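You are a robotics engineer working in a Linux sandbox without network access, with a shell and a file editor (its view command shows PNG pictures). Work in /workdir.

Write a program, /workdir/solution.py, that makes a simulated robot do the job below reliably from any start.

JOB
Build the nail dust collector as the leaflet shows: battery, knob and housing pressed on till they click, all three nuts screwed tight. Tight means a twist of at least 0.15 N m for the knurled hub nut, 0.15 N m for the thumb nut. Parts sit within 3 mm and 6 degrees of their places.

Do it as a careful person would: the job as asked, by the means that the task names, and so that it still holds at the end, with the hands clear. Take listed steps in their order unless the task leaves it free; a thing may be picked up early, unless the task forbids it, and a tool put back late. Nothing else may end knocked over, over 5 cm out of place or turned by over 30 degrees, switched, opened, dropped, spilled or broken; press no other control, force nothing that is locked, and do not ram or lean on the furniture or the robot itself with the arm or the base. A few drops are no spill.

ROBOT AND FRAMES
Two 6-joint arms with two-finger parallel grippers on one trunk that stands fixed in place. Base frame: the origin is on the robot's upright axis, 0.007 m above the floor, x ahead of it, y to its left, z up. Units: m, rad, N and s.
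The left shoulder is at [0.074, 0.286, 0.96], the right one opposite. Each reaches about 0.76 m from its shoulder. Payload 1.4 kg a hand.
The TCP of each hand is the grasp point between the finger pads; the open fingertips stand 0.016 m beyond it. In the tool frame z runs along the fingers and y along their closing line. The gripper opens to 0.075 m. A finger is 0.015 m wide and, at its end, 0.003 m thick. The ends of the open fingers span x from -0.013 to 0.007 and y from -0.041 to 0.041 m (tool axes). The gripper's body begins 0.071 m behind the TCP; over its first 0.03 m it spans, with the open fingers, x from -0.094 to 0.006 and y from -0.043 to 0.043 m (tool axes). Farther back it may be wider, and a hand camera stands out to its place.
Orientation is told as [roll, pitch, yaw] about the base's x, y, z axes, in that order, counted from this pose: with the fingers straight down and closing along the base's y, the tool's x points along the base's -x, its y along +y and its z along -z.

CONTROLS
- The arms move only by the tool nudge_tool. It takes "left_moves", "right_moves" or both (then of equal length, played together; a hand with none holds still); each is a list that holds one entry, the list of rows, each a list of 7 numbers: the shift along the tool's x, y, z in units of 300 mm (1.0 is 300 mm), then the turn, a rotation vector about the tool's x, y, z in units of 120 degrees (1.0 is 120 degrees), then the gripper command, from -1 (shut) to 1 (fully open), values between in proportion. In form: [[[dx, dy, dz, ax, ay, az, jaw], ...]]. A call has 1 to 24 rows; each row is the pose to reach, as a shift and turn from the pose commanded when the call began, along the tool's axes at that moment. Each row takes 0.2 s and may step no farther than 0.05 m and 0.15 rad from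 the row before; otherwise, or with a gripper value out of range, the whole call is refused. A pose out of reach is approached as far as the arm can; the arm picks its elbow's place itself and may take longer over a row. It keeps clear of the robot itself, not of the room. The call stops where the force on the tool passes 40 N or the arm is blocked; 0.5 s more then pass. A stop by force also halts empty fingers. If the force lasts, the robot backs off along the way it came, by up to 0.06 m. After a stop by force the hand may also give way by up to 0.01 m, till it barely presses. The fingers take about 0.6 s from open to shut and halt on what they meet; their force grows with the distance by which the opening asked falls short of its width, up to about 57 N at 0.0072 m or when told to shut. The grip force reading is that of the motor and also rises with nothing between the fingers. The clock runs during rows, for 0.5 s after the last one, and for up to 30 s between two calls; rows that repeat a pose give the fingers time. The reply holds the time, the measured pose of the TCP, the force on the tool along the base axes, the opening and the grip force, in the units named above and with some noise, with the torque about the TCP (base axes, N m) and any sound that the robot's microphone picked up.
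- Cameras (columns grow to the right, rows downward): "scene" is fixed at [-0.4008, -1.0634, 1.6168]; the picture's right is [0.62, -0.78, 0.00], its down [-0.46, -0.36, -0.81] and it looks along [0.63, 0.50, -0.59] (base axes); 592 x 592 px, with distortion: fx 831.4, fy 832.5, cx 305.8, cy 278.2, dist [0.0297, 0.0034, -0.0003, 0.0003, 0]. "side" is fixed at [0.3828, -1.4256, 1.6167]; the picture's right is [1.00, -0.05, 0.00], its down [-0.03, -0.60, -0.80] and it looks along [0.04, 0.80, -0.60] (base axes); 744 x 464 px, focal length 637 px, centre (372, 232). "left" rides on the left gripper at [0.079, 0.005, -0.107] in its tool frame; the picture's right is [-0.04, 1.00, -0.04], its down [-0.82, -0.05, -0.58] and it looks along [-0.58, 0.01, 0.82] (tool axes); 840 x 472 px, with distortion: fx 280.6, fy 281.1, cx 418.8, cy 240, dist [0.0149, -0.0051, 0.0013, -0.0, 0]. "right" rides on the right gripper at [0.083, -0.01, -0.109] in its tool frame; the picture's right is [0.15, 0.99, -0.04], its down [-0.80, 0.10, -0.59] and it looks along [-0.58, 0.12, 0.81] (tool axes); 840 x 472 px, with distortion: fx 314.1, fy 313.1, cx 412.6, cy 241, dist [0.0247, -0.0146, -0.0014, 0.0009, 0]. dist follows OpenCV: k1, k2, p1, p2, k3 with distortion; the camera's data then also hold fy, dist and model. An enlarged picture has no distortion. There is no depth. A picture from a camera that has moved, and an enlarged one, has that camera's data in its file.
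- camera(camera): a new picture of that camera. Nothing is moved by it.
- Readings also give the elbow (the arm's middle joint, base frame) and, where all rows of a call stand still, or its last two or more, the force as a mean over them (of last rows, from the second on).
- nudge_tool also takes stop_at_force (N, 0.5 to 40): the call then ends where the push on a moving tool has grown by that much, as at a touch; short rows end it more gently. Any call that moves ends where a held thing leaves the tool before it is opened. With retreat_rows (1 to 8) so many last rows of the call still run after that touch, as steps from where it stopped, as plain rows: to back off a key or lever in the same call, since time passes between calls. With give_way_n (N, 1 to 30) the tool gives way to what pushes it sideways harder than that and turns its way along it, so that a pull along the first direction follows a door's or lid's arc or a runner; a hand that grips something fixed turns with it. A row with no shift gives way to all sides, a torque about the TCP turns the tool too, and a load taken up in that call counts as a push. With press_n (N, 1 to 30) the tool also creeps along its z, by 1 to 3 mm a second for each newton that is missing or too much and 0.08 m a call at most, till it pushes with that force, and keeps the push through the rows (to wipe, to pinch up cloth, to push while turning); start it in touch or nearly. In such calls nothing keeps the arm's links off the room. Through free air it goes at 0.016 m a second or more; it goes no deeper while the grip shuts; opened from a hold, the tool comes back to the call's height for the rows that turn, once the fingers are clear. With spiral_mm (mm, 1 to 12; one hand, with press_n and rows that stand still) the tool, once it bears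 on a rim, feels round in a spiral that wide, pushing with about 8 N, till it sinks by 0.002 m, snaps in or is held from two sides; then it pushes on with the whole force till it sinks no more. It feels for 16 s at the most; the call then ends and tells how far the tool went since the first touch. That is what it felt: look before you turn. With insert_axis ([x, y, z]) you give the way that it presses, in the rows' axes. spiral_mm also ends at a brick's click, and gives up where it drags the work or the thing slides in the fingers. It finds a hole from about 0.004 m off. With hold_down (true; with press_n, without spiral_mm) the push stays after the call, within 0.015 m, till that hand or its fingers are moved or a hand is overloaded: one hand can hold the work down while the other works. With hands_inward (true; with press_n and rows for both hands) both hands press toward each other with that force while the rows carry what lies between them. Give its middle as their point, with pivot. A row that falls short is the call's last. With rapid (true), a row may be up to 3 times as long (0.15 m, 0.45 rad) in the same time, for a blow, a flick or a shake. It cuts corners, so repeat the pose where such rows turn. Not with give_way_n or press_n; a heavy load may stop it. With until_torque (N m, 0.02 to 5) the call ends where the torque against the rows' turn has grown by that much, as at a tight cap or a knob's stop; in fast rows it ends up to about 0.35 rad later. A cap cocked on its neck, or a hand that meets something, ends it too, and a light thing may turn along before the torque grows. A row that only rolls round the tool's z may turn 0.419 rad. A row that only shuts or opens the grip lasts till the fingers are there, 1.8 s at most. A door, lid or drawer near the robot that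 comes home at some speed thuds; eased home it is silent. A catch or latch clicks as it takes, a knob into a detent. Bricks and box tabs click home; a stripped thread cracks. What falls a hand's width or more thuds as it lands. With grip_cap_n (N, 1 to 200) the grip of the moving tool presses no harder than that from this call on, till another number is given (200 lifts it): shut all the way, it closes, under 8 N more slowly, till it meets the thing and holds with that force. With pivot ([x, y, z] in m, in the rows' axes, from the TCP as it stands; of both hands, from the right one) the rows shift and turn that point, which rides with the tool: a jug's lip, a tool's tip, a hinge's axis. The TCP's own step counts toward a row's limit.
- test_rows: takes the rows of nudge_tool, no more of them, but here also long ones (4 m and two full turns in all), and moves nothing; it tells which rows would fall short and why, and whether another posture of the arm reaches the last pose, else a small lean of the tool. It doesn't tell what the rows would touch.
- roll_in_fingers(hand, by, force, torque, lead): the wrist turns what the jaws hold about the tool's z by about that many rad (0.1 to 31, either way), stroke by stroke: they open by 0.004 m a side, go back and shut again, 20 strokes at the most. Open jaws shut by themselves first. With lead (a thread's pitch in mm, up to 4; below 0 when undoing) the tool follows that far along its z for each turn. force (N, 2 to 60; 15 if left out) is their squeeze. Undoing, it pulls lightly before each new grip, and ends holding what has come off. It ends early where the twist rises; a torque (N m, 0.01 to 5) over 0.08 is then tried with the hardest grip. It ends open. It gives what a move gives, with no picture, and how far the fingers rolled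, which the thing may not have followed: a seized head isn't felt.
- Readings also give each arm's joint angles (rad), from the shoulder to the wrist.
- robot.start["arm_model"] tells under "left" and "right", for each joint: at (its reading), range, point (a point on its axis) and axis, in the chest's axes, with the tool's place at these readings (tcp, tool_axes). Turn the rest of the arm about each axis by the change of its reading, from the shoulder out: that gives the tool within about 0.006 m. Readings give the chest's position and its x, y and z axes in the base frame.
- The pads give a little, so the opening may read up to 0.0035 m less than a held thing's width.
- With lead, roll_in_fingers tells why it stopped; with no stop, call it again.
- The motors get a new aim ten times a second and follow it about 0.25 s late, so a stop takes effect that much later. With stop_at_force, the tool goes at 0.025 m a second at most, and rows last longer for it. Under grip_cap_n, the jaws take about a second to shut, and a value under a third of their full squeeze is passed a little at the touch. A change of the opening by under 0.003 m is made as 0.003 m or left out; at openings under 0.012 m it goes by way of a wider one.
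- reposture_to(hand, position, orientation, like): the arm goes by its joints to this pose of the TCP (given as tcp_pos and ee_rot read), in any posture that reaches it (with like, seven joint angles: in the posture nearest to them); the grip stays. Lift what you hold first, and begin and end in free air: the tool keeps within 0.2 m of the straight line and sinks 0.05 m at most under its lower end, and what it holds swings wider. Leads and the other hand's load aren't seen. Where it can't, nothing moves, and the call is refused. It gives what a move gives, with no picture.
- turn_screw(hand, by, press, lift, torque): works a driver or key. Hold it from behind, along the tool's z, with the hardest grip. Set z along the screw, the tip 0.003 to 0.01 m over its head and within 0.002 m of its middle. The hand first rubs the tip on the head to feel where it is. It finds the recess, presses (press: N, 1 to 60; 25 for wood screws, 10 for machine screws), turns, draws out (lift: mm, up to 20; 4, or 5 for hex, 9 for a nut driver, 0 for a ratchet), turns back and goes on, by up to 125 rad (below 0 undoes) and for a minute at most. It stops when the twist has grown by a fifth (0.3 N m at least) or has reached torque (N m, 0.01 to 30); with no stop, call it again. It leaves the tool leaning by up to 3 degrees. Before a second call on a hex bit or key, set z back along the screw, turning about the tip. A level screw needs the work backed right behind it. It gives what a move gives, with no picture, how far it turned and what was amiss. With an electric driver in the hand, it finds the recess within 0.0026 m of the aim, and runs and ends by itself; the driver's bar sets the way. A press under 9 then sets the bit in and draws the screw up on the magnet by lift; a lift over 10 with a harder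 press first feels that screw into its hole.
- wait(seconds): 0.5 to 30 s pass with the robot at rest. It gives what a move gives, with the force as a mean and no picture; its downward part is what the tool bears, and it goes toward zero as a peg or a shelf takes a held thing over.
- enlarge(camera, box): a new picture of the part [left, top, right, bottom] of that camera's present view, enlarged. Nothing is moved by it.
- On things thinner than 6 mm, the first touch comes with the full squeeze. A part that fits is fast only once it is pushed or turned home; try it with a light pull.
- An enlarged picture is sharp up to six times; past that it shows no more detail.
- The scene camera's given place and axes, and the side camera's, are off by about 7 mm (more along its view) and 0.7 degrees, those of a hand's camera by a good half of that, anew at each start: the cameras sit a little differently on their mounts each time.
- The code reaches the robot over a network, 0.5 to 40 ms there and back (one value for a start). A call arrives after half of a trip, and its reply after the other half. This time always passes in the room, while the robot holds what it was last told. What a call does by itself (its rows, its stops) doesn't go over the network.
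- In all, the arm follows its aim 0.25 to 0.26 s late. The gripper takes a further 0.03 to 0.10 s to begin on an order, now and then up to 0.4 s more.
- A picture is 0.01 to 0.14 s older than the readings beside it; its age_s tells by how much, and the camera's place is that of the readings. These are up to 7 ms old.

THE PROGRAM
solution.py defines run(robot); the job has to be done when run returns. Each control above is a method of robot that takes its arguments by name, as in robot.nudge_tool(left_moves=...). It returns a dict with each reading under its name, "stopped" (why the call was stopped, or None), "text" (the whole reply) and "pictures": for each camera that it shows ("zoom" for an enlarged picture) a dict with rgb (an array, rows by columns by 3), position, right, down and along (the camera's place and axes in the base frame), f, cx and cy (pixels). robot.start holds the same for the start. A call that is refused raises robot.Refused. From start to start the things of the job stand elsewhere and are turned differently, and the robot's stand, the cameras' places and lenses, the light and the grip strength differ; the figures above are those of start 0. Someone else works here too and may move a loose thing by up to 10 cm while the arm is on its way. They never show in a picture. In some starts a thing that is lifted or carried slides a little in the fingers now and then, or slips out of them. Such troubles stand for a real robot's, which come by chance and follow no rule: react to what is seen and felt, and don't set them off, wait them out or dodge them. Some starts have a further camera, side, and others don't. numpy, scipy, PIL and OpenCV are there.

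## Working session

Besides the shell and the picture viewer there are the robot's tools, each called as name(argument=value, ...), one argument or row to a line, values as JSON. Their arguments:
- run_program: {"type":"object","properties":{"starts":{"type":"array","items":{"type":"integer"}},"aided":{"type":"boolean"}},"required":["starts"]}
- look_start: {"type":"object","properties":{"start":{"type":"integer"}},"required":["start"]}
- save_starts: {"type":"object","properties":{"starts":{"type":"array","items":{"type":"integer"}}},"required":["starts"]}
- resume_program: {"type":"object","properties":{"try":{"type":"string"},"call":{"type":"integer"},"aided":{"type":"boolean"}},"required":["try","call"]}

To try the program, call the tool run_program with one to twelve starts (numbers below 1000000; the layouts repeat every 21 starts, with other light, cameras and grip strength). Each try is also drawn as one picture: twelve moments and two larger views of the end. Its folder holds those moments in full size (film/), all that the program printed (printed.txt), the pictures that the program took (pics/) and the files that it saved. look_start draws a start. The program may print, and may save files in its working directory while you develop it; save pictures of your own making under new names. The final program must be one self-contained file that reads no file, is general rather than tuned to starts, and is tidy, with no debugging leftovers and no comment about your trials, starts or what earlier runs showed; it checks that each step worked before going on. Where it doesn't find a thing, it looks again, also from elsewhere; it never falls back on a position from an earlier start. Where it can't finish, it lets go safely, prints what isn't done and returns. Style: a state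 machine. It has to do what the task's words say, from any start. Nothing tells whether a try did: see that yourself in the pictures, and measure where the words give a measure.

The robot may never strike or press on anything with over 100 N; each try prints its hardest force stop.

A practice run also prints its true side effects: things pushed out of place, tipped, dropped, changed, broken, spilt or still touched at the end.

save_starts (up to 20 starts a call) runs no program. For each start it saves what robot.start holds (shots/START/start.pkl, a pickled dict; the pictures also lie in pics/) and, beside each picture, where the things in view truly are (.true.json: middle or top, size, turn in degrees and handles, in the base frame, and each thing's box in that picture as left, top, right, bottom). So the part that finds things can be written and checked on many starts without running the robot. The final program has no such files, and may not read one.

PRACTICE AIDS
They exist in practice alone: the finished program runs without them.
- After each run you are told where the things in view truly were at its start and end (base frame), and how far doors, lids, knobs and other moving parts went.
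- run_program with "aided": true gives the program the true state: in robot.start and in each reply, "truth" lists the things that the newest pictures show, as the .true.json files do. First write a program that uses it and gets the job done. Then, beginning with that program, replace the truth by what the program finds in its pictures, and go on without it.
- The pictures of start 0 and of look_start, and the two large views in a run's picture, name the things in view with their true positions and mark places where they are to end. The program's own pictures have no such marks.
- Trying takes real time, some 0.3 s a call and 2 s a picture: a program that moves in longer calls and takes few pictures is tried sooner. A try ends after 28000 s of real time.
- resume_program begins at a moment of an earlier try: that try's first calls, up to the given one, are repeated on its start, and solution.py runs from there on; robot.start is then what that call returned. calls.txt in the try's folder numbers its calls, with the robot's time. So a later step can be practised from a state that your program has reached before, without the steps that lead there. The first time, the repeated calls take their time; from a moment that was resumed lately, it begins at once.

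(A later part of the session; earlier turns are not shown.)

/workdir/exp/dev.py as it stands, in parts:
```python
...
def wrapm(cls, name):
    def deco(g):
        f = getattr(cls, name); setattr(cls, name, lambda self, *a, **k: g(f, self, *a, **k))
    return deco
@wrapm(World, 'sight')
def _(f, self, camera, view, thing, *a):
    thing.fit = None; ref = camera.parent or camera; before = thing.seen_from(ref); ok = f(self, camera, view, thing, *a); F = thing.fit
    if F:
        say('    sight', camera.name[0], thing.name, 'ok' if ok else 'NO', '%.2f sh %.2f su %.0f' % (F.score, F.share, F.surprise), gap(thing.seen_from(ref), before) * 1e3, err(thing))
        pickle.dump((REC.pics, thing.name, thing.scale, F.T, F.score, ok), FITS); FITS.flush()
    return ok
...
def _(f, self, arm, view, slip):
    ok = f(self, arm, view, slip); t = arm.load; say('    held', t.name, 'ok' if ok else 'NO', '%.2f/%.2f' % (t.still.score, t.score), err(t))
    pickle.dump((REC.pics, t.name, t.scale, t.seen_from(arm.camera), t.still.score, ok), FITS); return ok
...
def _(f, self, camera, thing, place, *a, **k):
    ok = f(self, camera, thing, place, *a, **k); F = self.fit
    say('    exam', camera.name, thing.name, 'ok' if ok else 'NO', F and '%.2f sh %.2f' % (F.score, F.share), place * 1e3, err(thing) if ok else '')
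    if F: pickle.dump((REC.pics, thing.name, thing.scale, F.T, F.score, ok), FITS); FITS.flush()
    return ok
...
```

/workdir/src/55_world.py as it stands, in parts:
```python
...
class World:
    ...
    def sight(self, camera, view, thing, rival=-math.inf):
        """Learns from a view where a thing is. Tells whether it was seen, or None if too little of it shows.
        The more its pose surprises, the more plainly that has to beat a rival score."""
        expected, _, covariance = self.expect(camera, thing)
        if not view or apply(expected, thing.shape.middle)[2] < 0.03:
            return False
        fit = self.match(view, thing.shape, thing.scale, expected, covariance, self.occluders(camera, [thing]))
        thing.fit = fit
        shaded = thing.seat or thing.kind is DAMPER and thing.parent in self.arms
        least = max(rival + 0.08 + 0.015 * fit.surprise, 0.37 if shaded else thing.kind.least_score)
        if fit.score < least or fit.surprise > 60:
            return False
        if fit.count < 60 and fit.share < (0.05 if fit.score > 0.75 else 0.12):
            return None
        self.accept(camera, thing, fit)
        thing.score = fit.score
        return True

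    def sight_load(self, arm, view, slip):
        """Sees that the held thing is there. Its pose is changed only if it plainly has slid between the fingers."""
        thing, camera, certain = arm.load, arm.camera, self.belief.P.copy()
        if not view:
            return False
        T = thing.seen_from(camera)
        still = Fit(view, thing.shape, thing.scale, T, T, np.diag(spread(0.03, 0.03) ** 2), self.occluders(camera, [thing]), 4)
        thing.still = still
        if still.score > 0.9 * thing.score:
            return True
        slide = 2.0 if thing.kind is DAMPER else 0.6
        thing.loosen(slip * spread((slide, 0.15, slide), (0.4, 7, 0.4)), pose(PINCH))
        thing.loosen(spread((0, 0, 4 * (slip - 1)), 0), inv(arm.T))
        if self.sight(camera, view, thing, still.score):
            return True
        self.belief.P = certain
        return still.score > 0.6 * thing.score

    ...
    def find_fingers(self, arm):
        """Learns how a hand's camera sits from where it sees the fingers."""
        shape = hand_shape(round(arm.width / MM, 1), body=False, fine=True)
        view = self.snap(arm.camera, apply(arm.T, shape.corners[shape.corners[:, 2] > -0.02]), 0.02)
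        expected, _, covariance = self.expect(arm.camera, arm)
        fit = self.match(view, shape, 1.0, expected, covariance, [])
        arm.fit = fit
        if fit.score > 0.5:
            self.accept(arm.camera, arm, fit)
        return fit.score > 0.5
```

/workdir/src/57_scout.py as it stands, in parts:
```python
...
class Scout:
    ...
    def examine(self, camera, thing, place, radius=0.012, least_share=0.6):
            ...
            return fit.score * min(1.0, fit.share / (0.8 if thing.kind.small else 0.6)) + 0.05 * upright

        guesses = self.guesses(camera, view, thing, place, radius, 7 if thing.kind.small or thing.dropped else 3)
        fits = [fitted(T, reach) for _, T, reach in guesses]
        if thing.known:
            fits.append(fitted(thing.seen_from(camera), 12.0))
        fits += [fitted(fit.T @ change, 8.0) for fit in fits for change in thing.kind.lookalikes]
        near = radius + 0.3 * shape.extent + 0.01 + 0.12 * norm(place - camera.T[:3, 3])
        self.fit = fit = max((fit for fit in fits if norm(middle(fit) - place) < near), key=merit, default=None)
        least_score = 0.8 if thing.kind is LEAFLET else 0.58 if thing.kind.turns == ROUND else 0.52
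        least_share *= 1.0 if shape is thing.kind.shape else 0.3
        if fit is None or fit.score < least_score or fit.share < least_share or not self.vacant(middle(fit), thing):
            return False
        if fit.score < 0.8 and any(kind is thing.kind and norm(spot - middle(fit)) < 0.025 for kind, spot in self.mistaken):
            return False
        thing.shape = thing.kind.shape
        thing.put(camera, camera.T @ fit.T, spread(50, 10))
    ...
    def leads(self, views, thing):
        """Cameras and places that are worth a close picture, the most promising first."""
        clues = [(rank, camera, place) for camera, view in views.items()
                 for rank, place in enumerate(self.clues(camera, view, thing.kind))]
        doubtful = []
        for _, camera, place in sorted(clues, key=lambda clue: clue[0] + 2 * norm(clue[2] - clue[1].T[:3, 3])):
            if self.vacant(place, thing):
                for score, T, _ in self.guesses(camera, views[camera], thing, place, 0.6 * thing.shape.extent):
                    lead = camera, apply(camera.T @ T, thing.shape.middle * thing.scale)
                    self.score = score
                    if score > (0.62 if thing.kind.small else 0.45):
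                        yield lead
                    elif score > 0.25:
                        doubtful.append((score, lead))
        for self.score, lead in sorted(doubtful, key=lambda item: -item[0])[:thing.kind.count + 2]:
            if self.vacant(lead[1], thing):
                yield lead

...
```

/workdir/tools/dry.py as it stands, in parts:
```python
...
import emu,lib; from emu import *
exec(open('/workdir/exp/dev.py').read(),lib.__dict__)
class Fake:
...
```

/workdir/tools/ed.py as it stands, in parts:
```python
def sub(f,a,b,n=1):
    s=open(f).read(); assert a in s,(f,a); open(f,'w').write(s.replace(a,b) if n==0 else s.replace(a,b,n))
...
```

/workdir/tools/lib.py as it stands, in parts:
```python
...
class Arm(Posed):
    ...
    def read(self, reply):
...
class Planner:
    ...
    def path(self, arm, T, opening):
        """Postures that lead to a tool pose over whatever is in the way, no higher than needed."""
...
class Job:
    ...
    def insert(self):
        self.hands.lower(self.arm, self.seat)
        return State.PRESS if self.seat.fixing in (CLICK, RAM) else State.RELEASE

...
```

```bash
cd /workdir && python - <<'E'
import sys; sys.path.insert(0,'tools')
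from ed import *
f='src/55_world.py'
sub(f,"        thing.fit = fit\n","")
sub(f,"        thing.still = still\n","")
sub(f,"        arm.fit = fit\n","")
f='src/57_scout.py'
sub(f,"self.fit = fit = max","fit = max")
sub(f,"                    self.score = score\n","")
sub(f,"for self.score, lead in","for _, lead in")
f='exp/dev.py'
sub(f,"@wrapm(World, 'sight')\n","""ALL = []
@wrapm(Fit, '__init__')
def _(f, self, *a, **k): f(self, *a, **k); ALL.append(self)
_match = World.match
def _m(*a): World.last = _match(*a); return World.last
World.match = staticmethod(_m)
@wrapm(World, 'accept')
def _(f, self, camera, frame, fit): World.last = fit; f(self, camera, frame, fit)
@wrapm(World, 'sight')
""")
sub(f,"thing.fit = None; ref","World.last = None; ref")
sub(f,"F = thing.fit","F = World.last")
sub(f,"    ok = f(self, arm, view, slip); t = arm.load; say","    ALL.clear(); ok = f(self, arm, view, slip); t = arm.load\n    if not ALL: return ok\n    t.still = ALL[0]; say")
sub(f,"    ok = f(self, camera, thing, place, *a, **k); F = self.fit","    ALL.clear(); ok = f(self, camera, thing, place, *a, **k); F = World.last if ok else max(ALL, key=lambda x: x.score * min(1, x.share / .7), default=None)")
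E
sed -n 30,200p src/00_geometry.py; cat src/10_arm.py src/30_vision.py src/40_belief.py
```

```text
    c, s = math.cos(a), math.sin(a)
    return np.array([[c, -s, 0], [s, c, 0], [0, 0, 1]])


def rot_exp(w):
    return cv2.Rodrigues(np.array(w, float))[0]


def rot_log(R):
    w = 0.5 * np.array([R[2, 1] - R[1, 2], R[0, 2] - R[2, 0], R[1, 0] - R[0, 1]])
    s, c = math.sqrt(w @ w), (R[0, 0] + R[1, 1] + R[2, 2] - 1) / 2
    if s < 1e-4:
        return w if c > 0 else cv2.Rodrigues(np.array(R, float))[0].ravel()
    return w * (math.atan2(s, c) / s)


def pose(p=(0, 0, 0), R=None):
    T = np.eye(4)
    T[:3, 3] = p
    if R is not None:
        T[:3, :3] = R
    return T


def inv(T):
    return pose(-T[:3, :3].T @ T[:3, 3], T[:3, :3].T)


def apply(T, points):
    return np.asarray(points, float) @ T[:3, :3].T + T[:3, 3]


def shifted(T, d):
    return T + (pose(d) - np.eye(4))


def raised(T, dz):
    return shifted(T, UP * dz)


def nudged(T, d):
    """T shifted by d[:3] and turned about its own origin by d[3:], both in the outer frame's axes."""
    R = rot_exp(d[3:6]) @ T[:3, :3]
    return pose(T[:3, 3] + d[:3], 1.5 * R - 0.5 * R @ R.T @ R)


def gap(A, B):
    """The d for which nudged(B, d) is A."""
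    return np.concatenate([A[:3, 3] - B[:3, 3], rot_log(A[:3, :3] @ B[:3, :3].T)])


def norm(v):
    return math.sqrt(np.dot(v, v))


def unit(v):
    v = np.asarray(v, float)
    return v / np.maximum(np.linalg.norm(v, axis=-1, keepdims=True), 1e-12)


def wrap(a, period=2 * math.pi):
    return (a + period / 2) % period - period / 2


def heading(v):
    return math.atan2(v[1], v[0])


def lean(T):
    return math.acos(min(1.0, max(-1.0, T[2, 2])))


def hand_axes(yaw, tilt):
    """Tool axes: fingers down, then tilted ahead (away from the camera's side) and turned about the vertical."""
    return rot_z(yaw) @ rot_y(math.pi - tilt)


def twice(R):
    return np.kron(np.eye(2), R)


def lever(r):
    """Carries a nudge over to a point at r from its origin."""
    L = np.eye(6)
    L[:3, 3:] = np.cross(r, np.eye(3))
    return L


def spread(shift, turn):
    """Six standard deviations, from one or three in mm and one or three in degrees."""
    return np.concatenate([np.ones(3) * shift * MM, np.ones(3) * turn * DEG])


# ---------------------------------------------------------------- arm kinematics

SHOULDER_OUT, UPPER_ARM, FOREARM, ELBOW_CRANK, WRIST_LINK = 0.02, 0.264, 0.25224, 0.24017, 0.074
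WRIST_TO_TCP = np.array([0.044, 0.0, 0.1663])
JOINT_LOW = np.array([-2.58, -1.53, 0.40, -1.53, -1.53, -2.05])
JOINT_HIGH = np.array([2.58, 2.05, 3.05, 1.53, 1.53, 2.05])


def forward(base, q):
    """Tool pose, and a point and the axis of every joint."""
    R1 = rot_z(q[0])
    R2 = R1 @ rot_y(q[1])
    R3 = R1 @ rot_y(q[1] + q[2] - ELBOW_CRANK)
    R4 = R1 @ rot_y(q[1] + q[2] + q[3])
    R6 = R4 @ rot_x(q[4]) @ rot_z(q[5])
    p2 = base + R1[:, 0] * SHOULDER_OUT
    p3 = p2 + R2[:, 2] * UPPER_ARM
    p4 = p3 + R3[:, 2] * FOREARM
    p5 = p4 + R4[:, 2] * WRIST_LINK
    axes = np.array([UP, R1[:, 1], R1[:, 1], R1[:, 1], R4[:, 0], R6[:, 2]])
    return pose(p5 + R6 @ WRIST_TO_TCP, R6), np.array([base, p2, p3, p4, p5, p5]), axes


def inverse(base, T):
    """Joint angles for one tool pose or many. Out of reach the elbow comes out straight, which is past its limit."""
    R = T[..., :3, :3]
    x, y, height = np.moveaxis(T[..., :3, 3] - R @ WRIST_TO_TCP - base, -1, 0)
    swing = np.arctan2(y, x)
    c, s = np.cos(swing)[..., None], np.sin(swing)[..., None]
    ahead, aside = c * R[..., 0, :] + s * R[..., 1, :], c * R[..., 1, :] - s * R[..., 0, :]
    pitch = np.arctan2(ahead[..., 2], R[..., 2, 2]) % (2 * math.pi)
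    r, z = np.hypot(x, y) - SHOULDER_OUT - WRIST_LINK * np.sin(pitch), height - WRIST_LINK * np.cos(pitch)
    bend = np.arccos(np.clip((r * r + z * z - UPPER_ARM ** 2 - FOREARM ** 2) / (2 * UPPER_ARM * FOREARM), -1, 1))
    shoulder = np.arctan2(r, z) - np.arctan2(FOREARM * np.sin(bend), UPPER_ARM + FOREARM * np.cos(bend))
    elbow = bend + ELBOW_CRANK
    return np.stack([swing, shoulder, elbow, pitch - shoulder - elbow,
                     -np.arcsin(np.clip(aside[..., 2], -1, 1)), np.arctan2(aside[..., 0], aside[..., 1])], -1)


def leeway(q):
    return np.minimum(q - JOINT_LOW, JOINT_HIGH - q).min(-1)


# ---------------------------------------------------------------- pictures and edge fitting

def ramp(x, low, high):
    return np.clip((x - low) / (high - low), 0, 1)


def likeness(rgb, material):
    """How well colours suit a material (0 to 1), and a value that falls where the material ends."""
    r, g, b = np.moveaxis(np.log(rgb + 12), -1, 0)
    light = (r + g + b) / 3
    tint = np.maximum(np.abs(r - g), np.abs(b - g) * 0.8)
    if material == BLUE:
        value = b - (r + g) / 2
        return ramp(value, 0.3, 0.55) * ramp(b - g, 0.15, 0.3), value
    if material == PINK:
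        return ramp(r - g, 0.1, 0.22) * ramp(b - g + 0.25 * (r - g), -0.05, 0.05), r - g + 0.5 * (b - g)
    if material == GREEN:
        return ramp(g - r, 0.14, 0.3) * ramp(g - b, -0.14, -0.03), g - r + 0.3 * (g - b)
    if material == BRASS:
        return ramp(r - b, 0.3, 0.6), r - b
    if material == BLACK:
        return ramp(-light, -4.75, -4.25) * ramp(-tint, -0.4, -0.25), -light
    if material == SLATE:
        return ramp(-tint, -0.35, -0.2) * ramp(b - r, -0.35, -0.15), b - r - light
    if material == GREY:
        return ramp(-tint, -0.3, -0.17) * ramp(light, 3.9, 4.4) * ramp(b - r, -0.35, -0.2), None
    if material == WHITE:
        return ramp(-tint, -0.3, -0.17) * ramp(light, 4.0, 4.6), light
    if material == PAPER:
        return ramp(-tint, -0.22, -0.12) * ramp(light, 4.5, 4.9), None
    return np.ones_like(light), (-light if material == HOLE else None)


def contrast(inside, outside):
    step = inside - outside
    grey = step.mean(-1, keepdims=True)
    return np.sqrt(grey[..., 0] ** 2 + np.sum((step - grey) ** 2, -1))


def edge_response(inside, outside, material, step):
    """How much two colours look like the inside and the outside of an edge of that material (0 to 1)."""
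    strength = (step / (3.0 + 0.02 * (inside + outside).mean(-1))) ** 2
    suits, value = likeness(inside, material)
    response = strength / (strength + 2) * (0.25 + 0.75 * suits)
    if value is not None:
        response *= 0.15 + 0.85 * ramp(value - likeness(outside, material)[1], -0.02, 0.04)
    return response


class View:
    """An undistorted picture."""

    def __init__(self, picture):
        self.rgb = picture["rgb"].astype(np.float32)
        self.f = picture["f"]
        self.centre = np.array([picture["cx"], picture["cy"]]) - 0.5
        self.size = np.array(self.rgb.shape[1::-1])
        self.blurred = {}

    def project(self, points):
        return points[..., :2] / np.maximum(points[..., 2:], 1e-3) * self.f + self.centre

    def ray(self, uv):
        return np.append((np.asarray(uv) - self.centre) / self.f, 1.0)

    def contains(self, uv, border=3):
        return np.all((uv > border) & (uv < self.size - 1 - border), -1)

    def colours(self, uv, blur):
        blur = round(blur, 1)
        if blur not in self.blurred:
            self.blurred[blur] = cv2.GaussianBlur(self.rgb, (0, 0), blur)
        return cv2.remap(self.blurred[blur], uv.astype(np.float32), None, cv2.INTER_LINEAR,
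                         borderMode=cv2.BORDER_REPLICATE)


class Outline:
    """The edge points of a shape that a view shows. T and the others' poses are in the camera's frame."""

    def __init__(self, view, shape, scale, T, others=(), most=400, clip=True):
        eye = inv(T)[:3, 3] / scale
        points, across, material, shown = shape.outline(eye)
        self.share = 1 / max(shown.sum(), 1)
        seen = apply(T, points * scale)
        shown &= seen[:, 2] > 0.03
        if clip:
            shown &= view.contains(view.project(seen))
        index = np.flatnonzero(shown)[:3 * most]
        self.share *= shown.sum() / max(len(index), 1)
        points, across, material = points[index], across[index], material[index]
        reach = np.linalg.norm(points - eye, axis=1)
        hidden, behind = np.zeros(len(index), bool), None
        for side in (-0.3 * MM, 0.5 * MM):
            probe = points + across * side
            hits, materials = [shape.hits(eye, probe)], [shape.materials]
            solid = np.flatnonzero(shape.owner[index] >= 0)
            hits[0][shape.owner[index][solid], solid] = np.inf
            probe = apply(T, probe * scale)
            for other, other_scale, other_T in others:
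                middle = apply(other_T, other.middle * other_scale)
                if len(index) and np.linalg.norm(np.cross(unit(probe), middle), axis=1).min() < other.extent * other_scale:
                    back = inv(other_T)
                    hits.append(other.hits(back[:3, 3] / other_scale, apply(back, probe) / other_scale))
                    materials.append(other.materials)
            hits = np.vstack(hits)
            nearest = (hits.min(0) - 1) * reach
            hidden |= nearest < np.where(shape.owner[index] < 0, -3 * MM, -1.2 * MM)
            behind = np.where(np.isfinite(nearest), np.concatenate(materials)[hits.argmin(0)], -1)
        material = np.where(behind == material, CREASE, material)
        self.share *= np.sum(~hidden)
        keep = np.flatnonzero(~hidden & (shape.creases | (material != CREASE)))[:most]
        self.index, self.points, self.material = index[keep], points[keep] * scale, material[keep]
        self.weight = np.where(self.material == CREASE, 0.4, np.where(self.material == STEEL, 0.6, 1.0))
        self.uv = view.project(apply(T, self.points))
        along = view.project(apply(T, self.points + shape.tangent[self.index] * 1e-4)) - self.uv
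        out = view.project(apply(T, self.points + across[keep] * 1e-4)) - self.uv
        normal = unit(along[:, ::-1] * (1, -1))
        self.normal = normal * np.sign(np.sum(normal * out, 1) + 1e-12)[:, None]


def edge_candidates(view, outline, step, count, depth):
    """Along each point's normal, the four best edges: their distances in pixels and their responses."""
    n = outline.normal
    uv = outline.uv[:, None] + n[:, None] * (np.arange(-count - depth, count + depth + 1) * step)[None, :, None]
    sideways = (n[:, ::-1] * (1, -1))[:, None] * step * 1.7
    colours = sum(view.colours(uv + sideways * k, 0.8 * step) for k in (-1, 0, 1)) / 3
    slope = contrast(colours[:, :-2], colours[:, 2:])[:, depth - 2:depth + 2 * count + 1]
    before, here, after = slope[:, :-2], slope[:, 1:-1], slope[:, 2:]
    response = np.zeros_like(here)
    for material in np.unique(outline.material):
        rows = outline.material == material
        response[rows] = edge_response(colours[rows, :-2 * depth], colours[rows, 2 * depth:], material, 1.5 * here[rows])
    response *= (here >= before) & (here > after)
    place = np.arange(-count, count + 1) + np.clip((after - before) / (4 * here - 2 * (before + after) + 1e-6), -1, 1)
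    best = np.argsort(-response, 1)[:, :4]
    return np.take_along_axis(place, best, 1) * step, np.take_along_axis(response, best, 1)


def edge_jacobian(view, outline, T):
    """How the points move along their normals as T is nudged."""
    arm = outline.points @ T[:3, :3].T
    p = arm + T[:3, 3]
    n = outline.normal
    g = np.column_stack([n, -np.sum(n * p[:, :2], 1) / p[:, 2]]) * (view.f / p[:, 2:])
    return np.hstack([g, np.cross(arm, g)]), np.sum((view.project(p) - outline.uv) * n, 1)


class Fit:
    """A shape's pose in the camera's frame, drawn to the picture's edges from a start within reach pixels."""

    def __init__(self, view, shape, scale, start, expected, covariance, others=(), reach=12.0):
        self.T, self.score, self.share, self.count = start, 0.0, 0.0, 0
        firmness = np.linalg.inv(covariance)
        reaches = [reach / 2.5 ** k for k in range(4) if reach / 2.5 ** k > 5.5] + [5.0, 4.0]
        for reach in reaches:
            outline = Outline(view, shape, scale, self.T, others, 500 if reach < 4.5 else 250)
            if len(outline.uv) < 20:
                return
            step = max(1.0, round(reach / 10))
            depth = min(4, max(2, round(1.2 * MM * view.f / norm(self.T[:3, 3]) / step)))
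            places, responses = edge_candidates(view, outline, step, int(reach / step) + 1, depth)
            for sigma in np.geomspace(reach / 2.5, reach / 5, 5):
                J, moved = edge_jacobian(view, outline, self.T)
                misses = places - moved[:, None]
                odds = responses ** 2 * np.exp(-0.5 * (misses / sigma) ** 2)
                total = odds.sum(1)
                miss = np.sum(odds * misses, 1) / (total + 1e-9)
                weight = outline.weight * total / (total + 0.1) / sigma ** 2 * min(1.0, 80 / len(miss))
                self.information, pull = J.T @ (J * weight[:, None]), J.T @ (weight * miss)
                change = np.linalg.solve(self.information + firmness, pull + firmness @ gap(expected, self.T))
                self.T, self.pull = nudged(self.T, change), pull - self.information @ change
        slack = max(1.2, 0.25 * MM * view.f / norm(self.T[:3, 3]))
        self.matched = np.max(responses * np.exp(-0.5 * (misses / slack) ** 2), 1)
        self.score = float(np.average(self.matched, weights=outline.weight))
        self.outline, self.share, self.count = outline, outline.share, len(miss)


def search(view, shape, scale, poses, radius, others=(), best=3, cells=70):
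    """Slides the outline of each pose over the picture by up to radius (m). Gives the best (score, pose, reach)."""
    outlines = [(T, Outline(view, shape, scale, T, others, 110, clip=False)) for T in poses]
    outlines = [(T, o) for T, o in outlines if len(o.uv) > 15]
    if not outlines:
        return []
    middle = apply(poses[0], shape.middle * scale)
    per_metre = view.f / max(middle[2], 0.05)
    step = max(1.0, min(2 * shape.extent / 24, max(2 * shape.extent / cells, 0.8 * MM)) * per_metre)
    span = int(radius * per_metre / step) + 1
    every = np.vstack([o.uv for _, o in outlines]).clip(-0.5 * view.size, 1.5 * view.size)
    origin = every.min(0) - (span + 1) * step
    width, height = ((every.max(0) - origin) / step).astype(int) + span + 3
    grid = origin + np.stack(np.meshgrid(np.arange(width), np.arange(height)), -1) * step
    inside = view.contains(grid, 0)
    maps = {}

    def response_map(material, direction):
        if (material, direction) not in maps:
            n = rot_z(direction * math.pi / 8)[:2, 0] * step
            a, b, c, d = (view.colours(grid + k, 0.6 * step) for k in (-1.2 * n, 1.2 * n, n[::-1] * (1, -1), n[::-1] * (-1, 1)))
            across, along = contrast(a, b), contrast(c, d)
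            response = edge_response(a, b, material, across) * across ** 2 / (across ** 2 + 5 * along ** 2 + 20)
            maps[material, direction] = np.where(inside, response, np.float32(0.2))
        return maps[material, direction]

    found = []
    for T, outline in outlines:
        cell = np.rint((outline.uv.clip(-0.5 * view.size, 1.5 * view.size) - origin) / step).astype(int) - span
        directions = np.rint(np.arctan2(outline.normal[:, 1], outline.normal[:, 0]) * 8 / math.pi).astype(int) % 16
        total = np.zeros((2 * span + 1, 2 * span + 1), np.float32)
        for (u, v), direction, material, weight in zip(cell.tolist(), directions.tolist(), outline.material.tolist(),
                                                       (outline.weight / outline.weight.sum()).tolist()):
            total += weight * response_map(material, direction)[v:v + 2 * span + 1, u:u + 2 * span + 1]
        peaks = np.argwhere(total == cv2.dilate(total, np.ones((5, 5), np.uint8)))
        centre = apply(T, shape.middle * scale)
        for v, u in peaks[np.argsort(-total[peaks[:, 0], peaks[:, 1]])[:best]]:
            to = view.ray(view.project(centre) + (np.array([u, v]) - span) * step) * centre[2]
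            found.append((float(total[v, u]), shifted(T, to - centre), 3.0 * step + 3))
    distinct = []
    for item in sorted(found, key=lambda item: -item[0]):
        gaps = (gap(item[1], other[1]) for other in distinct)
        if len(distinct) < best and all(norm(d[:3]) * per_metre > 3 * step or norm(d[3:]) > 15 * DEG for d in gaps):
            distinct.append(item)
    return distinct


# ---------------------------------------------------------------- what is believed about all poses

class Belief:
    """One error-state Kalman filter for the arms' faults, the cameras' mounts, the kit's size and all poses."""
    SIZE = 200

    def __init__(self):
        self.P = np.zeros((self.SIZE, self.SIZE))
        self.members, self.used, self.scale = [], 0, 1.0
        self.states = self.enlist(self, [0.05])

    def enlist(self, member, sigmas):
        states = self.used + np.arange(len(sigmas))
        self.P[states, states] = np.square(sigmas)
        self.members.append(member)
        self.used += len(sigmas)
        return states

    def correct(self, change):
        self.scale *= math.exp(change[0])

    def update(self, H, information, residual, pull=0.0):
        """residual() is what was measured less what is believed."""
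        PH = self.P @ H.T
        gain = PH @ np.linalg.inv(np.eye(len(H)) + information @ H @ PH)
        done = np.zeros(self.SIZE)
        for _ in range(2):
            change = gain @ (information @ (residual() + H @ done) + pull) - done
            done += change
            for member in self.members:
                member.correct(change[member.states])
        self.P -= gain @ information @ PH.T
        self.P = (self.P + self.P.T) / 2


class Posed:
    """Something with a pose T, and a jacobian that tells how the filter's state nudges it."""
    scaled = False

    def seen_from(self, other):
        return inv(other.T) @ self.T

    def jacobian_from(self, other):
        T = other.T
        return twice(T[:3, :3].T) @ (self.jacobian() - lever(self.T[:3, 3] - T[:3, 3]) @ other.jacobian())


class Frame(Posed):
    """An uncertain pose that rides on a parent, or stands in the base frame."""

    def __init__(self, belief, parent, local, sigmas):
        self.belief, self.parent, self.local = belief, parent, local
        self.states = belief.enlist(self, sigmas)

    @property
    def T(self):
        return self.parent.T @ self.local if self.parent else self.local

    def correct(self, change):
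        self.local = nudged(self.local, change)

    def jacobian(self):
        J, R = np.zeros((6, Belief.SIZE)), np.eye(3)
        if self.parent:
            R = self.parent.T[:3, :3]
            J = lever(R @ self.local[:3, 3]) @ self.parent.jacobian()
        J[:, self.states] = twice(R)
        return J

    def attach(self, parent):
        H, P = self.jacobian_from(parent), self.belief.P
        self.local, self.parent = self.seen_from(parent), parent
        P[self.states] = H @ P
        P[:, self.states] = P @ H.T

    def loosen(self, sigmas, pivot=None):
        """It may have moved by so much: along its parent's axes, or along and about those of a pose on its parent."""
        L = np.eye(6) if pivot is None else lever(self.local[:3, 3] - pivot[:3, 3]) @ twice(pivot[:3, :3])
        self.belief.P[np.ix_(self.states, self.states)] += L @ np.diag(sigmas ** 2) @ L.T

    def put(self, parent, T, sigmas):
        self.parent, self.local = parent, inv(parent.T) @ T
        self.belief.P[self.states] = self.belief.P[:, self.states] = 0.0
        self.loosen(sigmas)

    def pin(self, local, sigmas):
        """Takes it as measured that the frame has this pose on its parent."""
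        self.belief.update(self.jacobian_from(self.parent), np.diag(sigmas ** -2.0), lambda: gap(local, self.local))


def camera_pose(picture):
    U, _, V = np.linalg.svd(np.array([picture["right"], picture["down"], picture["along"]]).T)
    return pose(picture["position"], U @ V)


class Camera(Frame):
    def __init__(self, belief, name, picture, arm=None):
        self.name, self.whole = name, View(picture)
        self.given = inv(arm.reading) @ camera_pose(picture) if arm else camera_pose(picture)
        super().__init__(belief, arm, self.given, spread(5, 0.4) if arm else spread(9, 0.7))
```

```bash
cd /workdir && ./b >/dev/null && cat > tools/unused.py <<'E'
import ast,collections,re
src=open('/workdir/tools/lib.py').read(); t=ast.parse(src)
loads=collections.Counter(); stores=collections.defaultdict(list)
for n in ast.walk(t):
    if isinstance(n,ast.Name) and isinstance(n.ctx,ast.Load): loads[n.id]+=1
    if isinstance(n,ast.Attribute):
        if isinstance(n.ctx,ast.Load): loads[n.attr]+=1
        else: stores[n.attr].append(n.lineno)
    if isinstance(n,(ast.FunctionDef,ast.ClassDef)): stores[n.name].append(n.lineno)
    if isinstance(n,ast.alias): stores[n.asname or n.name].append(0)
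for n in t.body:
    if isinstance(n,ast.Assign):
        for m in ast.walk(n):
            if isinstance(m,ast.Name) and isinstance(m.ctx,ast.Store): stores[m.id].append(m.lineno)
print([k for k in stores if not loads[k]])
for f in ast.walk(t):
    if isinstance(f,ast.FunctionDef):
        L={n.id for n in ast.walk(f) if isinstance(n,ast.Name) and isinstance(n.ctx,ast.Load)}
        S={n.id for n in ast.walk(f) if isinstance(n,ast.Name) and isinstance(n.ctx,ast.Store)}|{a.arg for a in f.args.args}
        if S-L-{'_','self'}: print(f.name,S-L-{'_','self'})
E
python tools/unused.py; awk 'length>125 {print FILENAME": "$0}' src/*.py; sed -n 1,119p src/25_parts.py
```

```text
['__bool__', 'survey', 'choose', 'uncover', 'approach', 'set_down', 'insert', 'release', 'check', 'screw', 'recover', 'give_up', 'finish', 'left', '_']
src/30_vision.py:             a, b, c, d = (view.colours(grid + k, 0.6 * step) for k in (-1.2 * n, 1.2 * n, n[::-1] * (1, -1), n[::-1] * (-1, 1)))
src/45_motion.py:         """Closes the fingers lightly on a soft thing, at about this opening. They may overshoot, and then need time or a new run-up."""
src/50_kit.py:         self.lookalikes = [pose((x * MM, 0, 0)) for x in repeats] + [pose(R=rot_z(90 * DEG))] * (turns == 2 and not self.small)
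src/50_kit.py:             ways += [(rot_exp(rot_z(k * math.pi / 3 / ring)[0] * 14 * DEG * ring), self.turns) for ring in (1, 2) for k in range(6 * ring)]
src/55_world.py:         error = (self.SQUASHED_FIT_ERROR if squashed else self.FIT_ERROR) * np.repeat([max(1.0, norm(fit.T[:3, 3]) / 0.2), 1.0], 3)
src/55_world.py:         error[2] = math.hypot(error[2], norm(fit.T[:3, 3]) * 0.6 / np.ptp(fit.outline.uv, axis=0).max() / max(fit.share, 0.3))
src/55_world.py:             poses = [pose(middle, rot_exp(axes[:, -1] * k * step)) @ shifted(expected, -middle) for k in range(-count, count + 1)]
src/55_world.py:         still = Fit(view, thing.shape, thing.scale, T, T, np.diag(spread(0.03, 0.03) ** 2), self.occluders(camera, [thing]), 4)
src/57_scout.py:         perches = [thing for thing in world.things if world.boards and thing.scaled and kind.colour not in thing.shape.materials]
src/57_scout.py:         unsure = thing.kind.turns == ROUND or thing.dropped and best > 1 or sum(other.known for other in self.world.things) < 2
src/57_scout.py:                 p = optimize.minimize(lambda p: -values @ square(p, points) + ((p[3] - 0.29) / MM) ** 2 / 5, p, method="Nelder-Mead",
src/60_plan.py:         limit = min(limit, z.min() - self.world.table.T[2, 3], np.maximum(x - TRUNK_FRONT, z - self.world.right.base[2]).min())
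src/60_plan.py:         lack = np.where(rooms > 6, (np.maximum(0, 25 - rooms) / (14, 14, 12)) ** 2, (math.inf, 5.0, math.inf if delicate else 4.0))
src/60_plan.py:         return self.relay(thing, seat, NO_MOVE if thing.toppled else self.direct(thing, turned(seat.pose(), seat.turns), seat))
src/60_plan.py:         boards, fixed = [board.body() for board in world.boards], world.bodies([*world.loose(), *world.boards, *self.ignored])
src/60_plan.py:             T = pose(thing.middle, R @ rot_x(-side * dip) @ rot_y(-3 * DEG) @ rot_z(side * skew)) @ pose((0.036, -side * 0.036, 0))
src/60_plan.py:             needs = (thing, raised(thing.T, 5 * MM), boards + fixed, 2 * MM), (housing, T, boards, 0.5 * MM), (housing, T, fixed, 9 * MM)
src/60_plan.py:         costs = np.append(0, 0.4 * costs + RELAY_COST + [[0], [0.2], [0.2]]) + (np.maximum(0, np.abs(reach - 0.41) - 0.03) / 0.035) ** 2
src/60_plan.py:             costs[1:] += covers(place, thing.shape.extent + 0.02)[1:] * (0.3 if thing.toppled else 0.5 + 35 * thing.shape.extent)
src/60_plan.py:                 costs += 40 * np.any([covers(corner, 0.012) for corner in apply(sweep[-1], world.housing.shape.corners[::3])], 0)
src/70_hands.py:         """Brings the held thing over its seat, just clear of an edge at this height, or higher if it gets no nearer there."""
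src/70_hands.py:         """Slides the held thing into its seat as far as it goes easily. Where it catches, it is lifted and tried a little aside."""
src/80_job.py:             if thing.kind.small and world.housing in world.loose() and distance_from(planner.nearest_arm(thing), thing.middle) > FAIR_REACH:


# ---------------------------------------------------------------- the kit, in mm at its nominal size

FAN_X, POST, PLATE_TOP, POD_TOP, BAY_FLOOR, STUD_Y = -28, 40, 12, 32.9, 19, 71
BAY, KNOB_SHAFT = (68, 26), (68.2, -36)


def span(half, middle=0.0):
    return middle - half, middle + half


def quarter_turns(x=0.0, first=0.0):
    return [pose((x, 0, 0), rot_z(first + k * math.pi / 2)) for k in range(4)]


def chassis_shape():
    s = Shape(2.5)
    s.box(span(94), span(64), (0, 2), SLATE, edges="")
    s.box(span(100), span(70), (1, PLATE_TOP - 0.1), SLATE, 3.4)
    s.box((41, 95.3), span(58.9), (PLATE_TOP - 0.5, POD_TOP), GREY, 0.4, edges="y")
    s.box((46.15, 90.15), span(64.05), (PLATE_TOP - 0.5, POD_TOP), GREY, 0.4, edges="x")
    for x, y in itertools.product((46.15, 90.15), span(58.9)):
        s.cylinder(x, y, (PLATE_TOP, POD_TOP), 5.15, GREY, edges="z")
    s.patch((49.8, 85.4), (2.4, 48.4), POD_TOP, HOLE)
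    s.pin(*KNOB_SHAFT, (POD_TOP, 43.7))
    for place in quarter_turns(FAN_X):
        s.pin(*apply(place, (POST, POST, 0))[:2], (PLATE_TOP, 33.75))
        foot, shoulder, ridge = (apply(place, rectangle(span(x, 55.55), span(y), z))
                                 for x, y, z in ((2.12, 19.85, PLATE_TOP), (2.12, 19.85, 17.5), (0.97, 19.1, 20.75)))
        s.prism(foot, shoulder, WHITE, edges="bz")
        s.prism(shoulder, ridge, WHITE, edges="tz")
    return s.done()


def housing_shape():
    s = Shape(3)
    for k, place in enumerate(quarter_turns()):
        s.box((58, 62), span(62), (0, 72), GREY, 0.5, "yz" if k % 2 else "y", place)
        s.box((54, 58), span(40), (59, 62), GREY, 0.0, "", place)
        for i in range(-4, 5):
            s.patch((-28.4, -6.7), span(2.4, 11.05 * i), 62, BLACK, place @ pose(R=rot_y(math.pi / 2)))
    for k in (-1, 1):
        s.box(span(12), (k * 61, k * 80), (62, 72), GREY, 1.0)
        s.pin(0, k * STUD_Y, (72, 88.7))
    return s.done()


def filter_shape():
    s = Shape(2.5)
    for place in quarter_turns():
        s.box((53.3, 57.3), span(57.3), (0, 10), BLACK, 0.6, "y", place)
    s.box(span(53.3), span(53.3), (0, 8), WHITE, edges="")
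    for k in (-1, 1):
        s.box(span(1.4, k * 35), span(16), (0, 26), BLACK, 0.6)
    return s.done()


def grille_shape():
    s = Shape(2.5)
    for k in (-1, 1):
        s.box(span(62), (k * 56, k * 62), (0, 4), PINK, 0.6, "x")
        s.box((k * 53.2, k * 62), span(57), (0, 4), PINK, 0.6, "y")
        s.box(span(12), (k * 59, k * 80), (0, 4), PINK, 1.2)
        s.hole(0, k * STUD_Y, 4, 3.6)
    for i in range(-3, 4):
        s.box(span(3, 14 * i), span(57), (0, 4), PINK, 0.6, "y")
    s.box(span(6), span(30), (4, 18), PINK, 3)
    return s.done()


def motor_shape():
    s = Shape(1.5)
    for place in quarter_turns(first=math.pi / 4):
        x, y, _ = apply(place, (POST * math.sqrt(2), 0, 0))
        s.box((16, 50.5), span(5), (0, 3.65), BLACK, 0.6, "x", place)
        s.cylinder(x, y, (0, 3.6), 8, BLACK, bevel=0.5)
        s.hole(x, y, 3.6, 3.5, material=CREASE)
    s.cylinder(0, 0, (0, 18.2), 17.3, STEEL, edges="tz", bevel=0.6)
    s.pin(0, 0, (18.2, 46.8))
    return s.done()


def impeller_shape():
    s = Shape(1.5)
    s.cylinder(0, 0, (0, 18), 16, GREEN, bevel=0.5)
    s.hole(0, 0, 18, 3.35)
    s.hole(0, 0, 0, 3.35, -1)
    for k in range(6):
        s.box((14, 46.8), span(9.8), (0.3, 1), GREEN, 0.3, place=pose((0, 0, 5.5), rot_z(k * math.pi / 3) @ rot_x(24 * DEG)))
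    return s.done()


def battery_shape():
    s = Shape(1.5)
    s.box(span(16.9), span(22.85), (0, 30.8), BLACK, 1.5, "bz")
    s.box(span(16.9), span(22.85), (27.3, 43.3), GREEN, 3.5, "tz")
    for place, (x, y) in zip(quarter_turns(), [(16.9, 21), (22.85, 15)] * 2):
        s.border(*apply(place, [(x, -y, 30.8), (x, y, 30.8)]), place[:3, 0], -UP, GREEN)
    return s.done()


def knob_shape():
    s = Shape(0.7)
    s.cylinder(0, 0, (0, 14.2), 11.1, PINK, edges="bz", bevel=1.0)
    s.cylinder(0, 0, (13, 14.2), 11.1, PINK, edges="t")
    s.cylinder(0, 0, (14.2, 16.4), 11.1, PINK, 9.1, edges="t")
    s.hole(0, 0, 0, 3.35, -1)
    return s.done()


def ring_shape(radius, height, material):
    s = Shape(0.6)
    s.cylinder(0, 0, (0, height), radius, material, bevel=radius / 20)
    s.hole(0, 0, height, 3.35)
    s.hole(0, 0, 0, 3.35, -1)
    return s.done()
```

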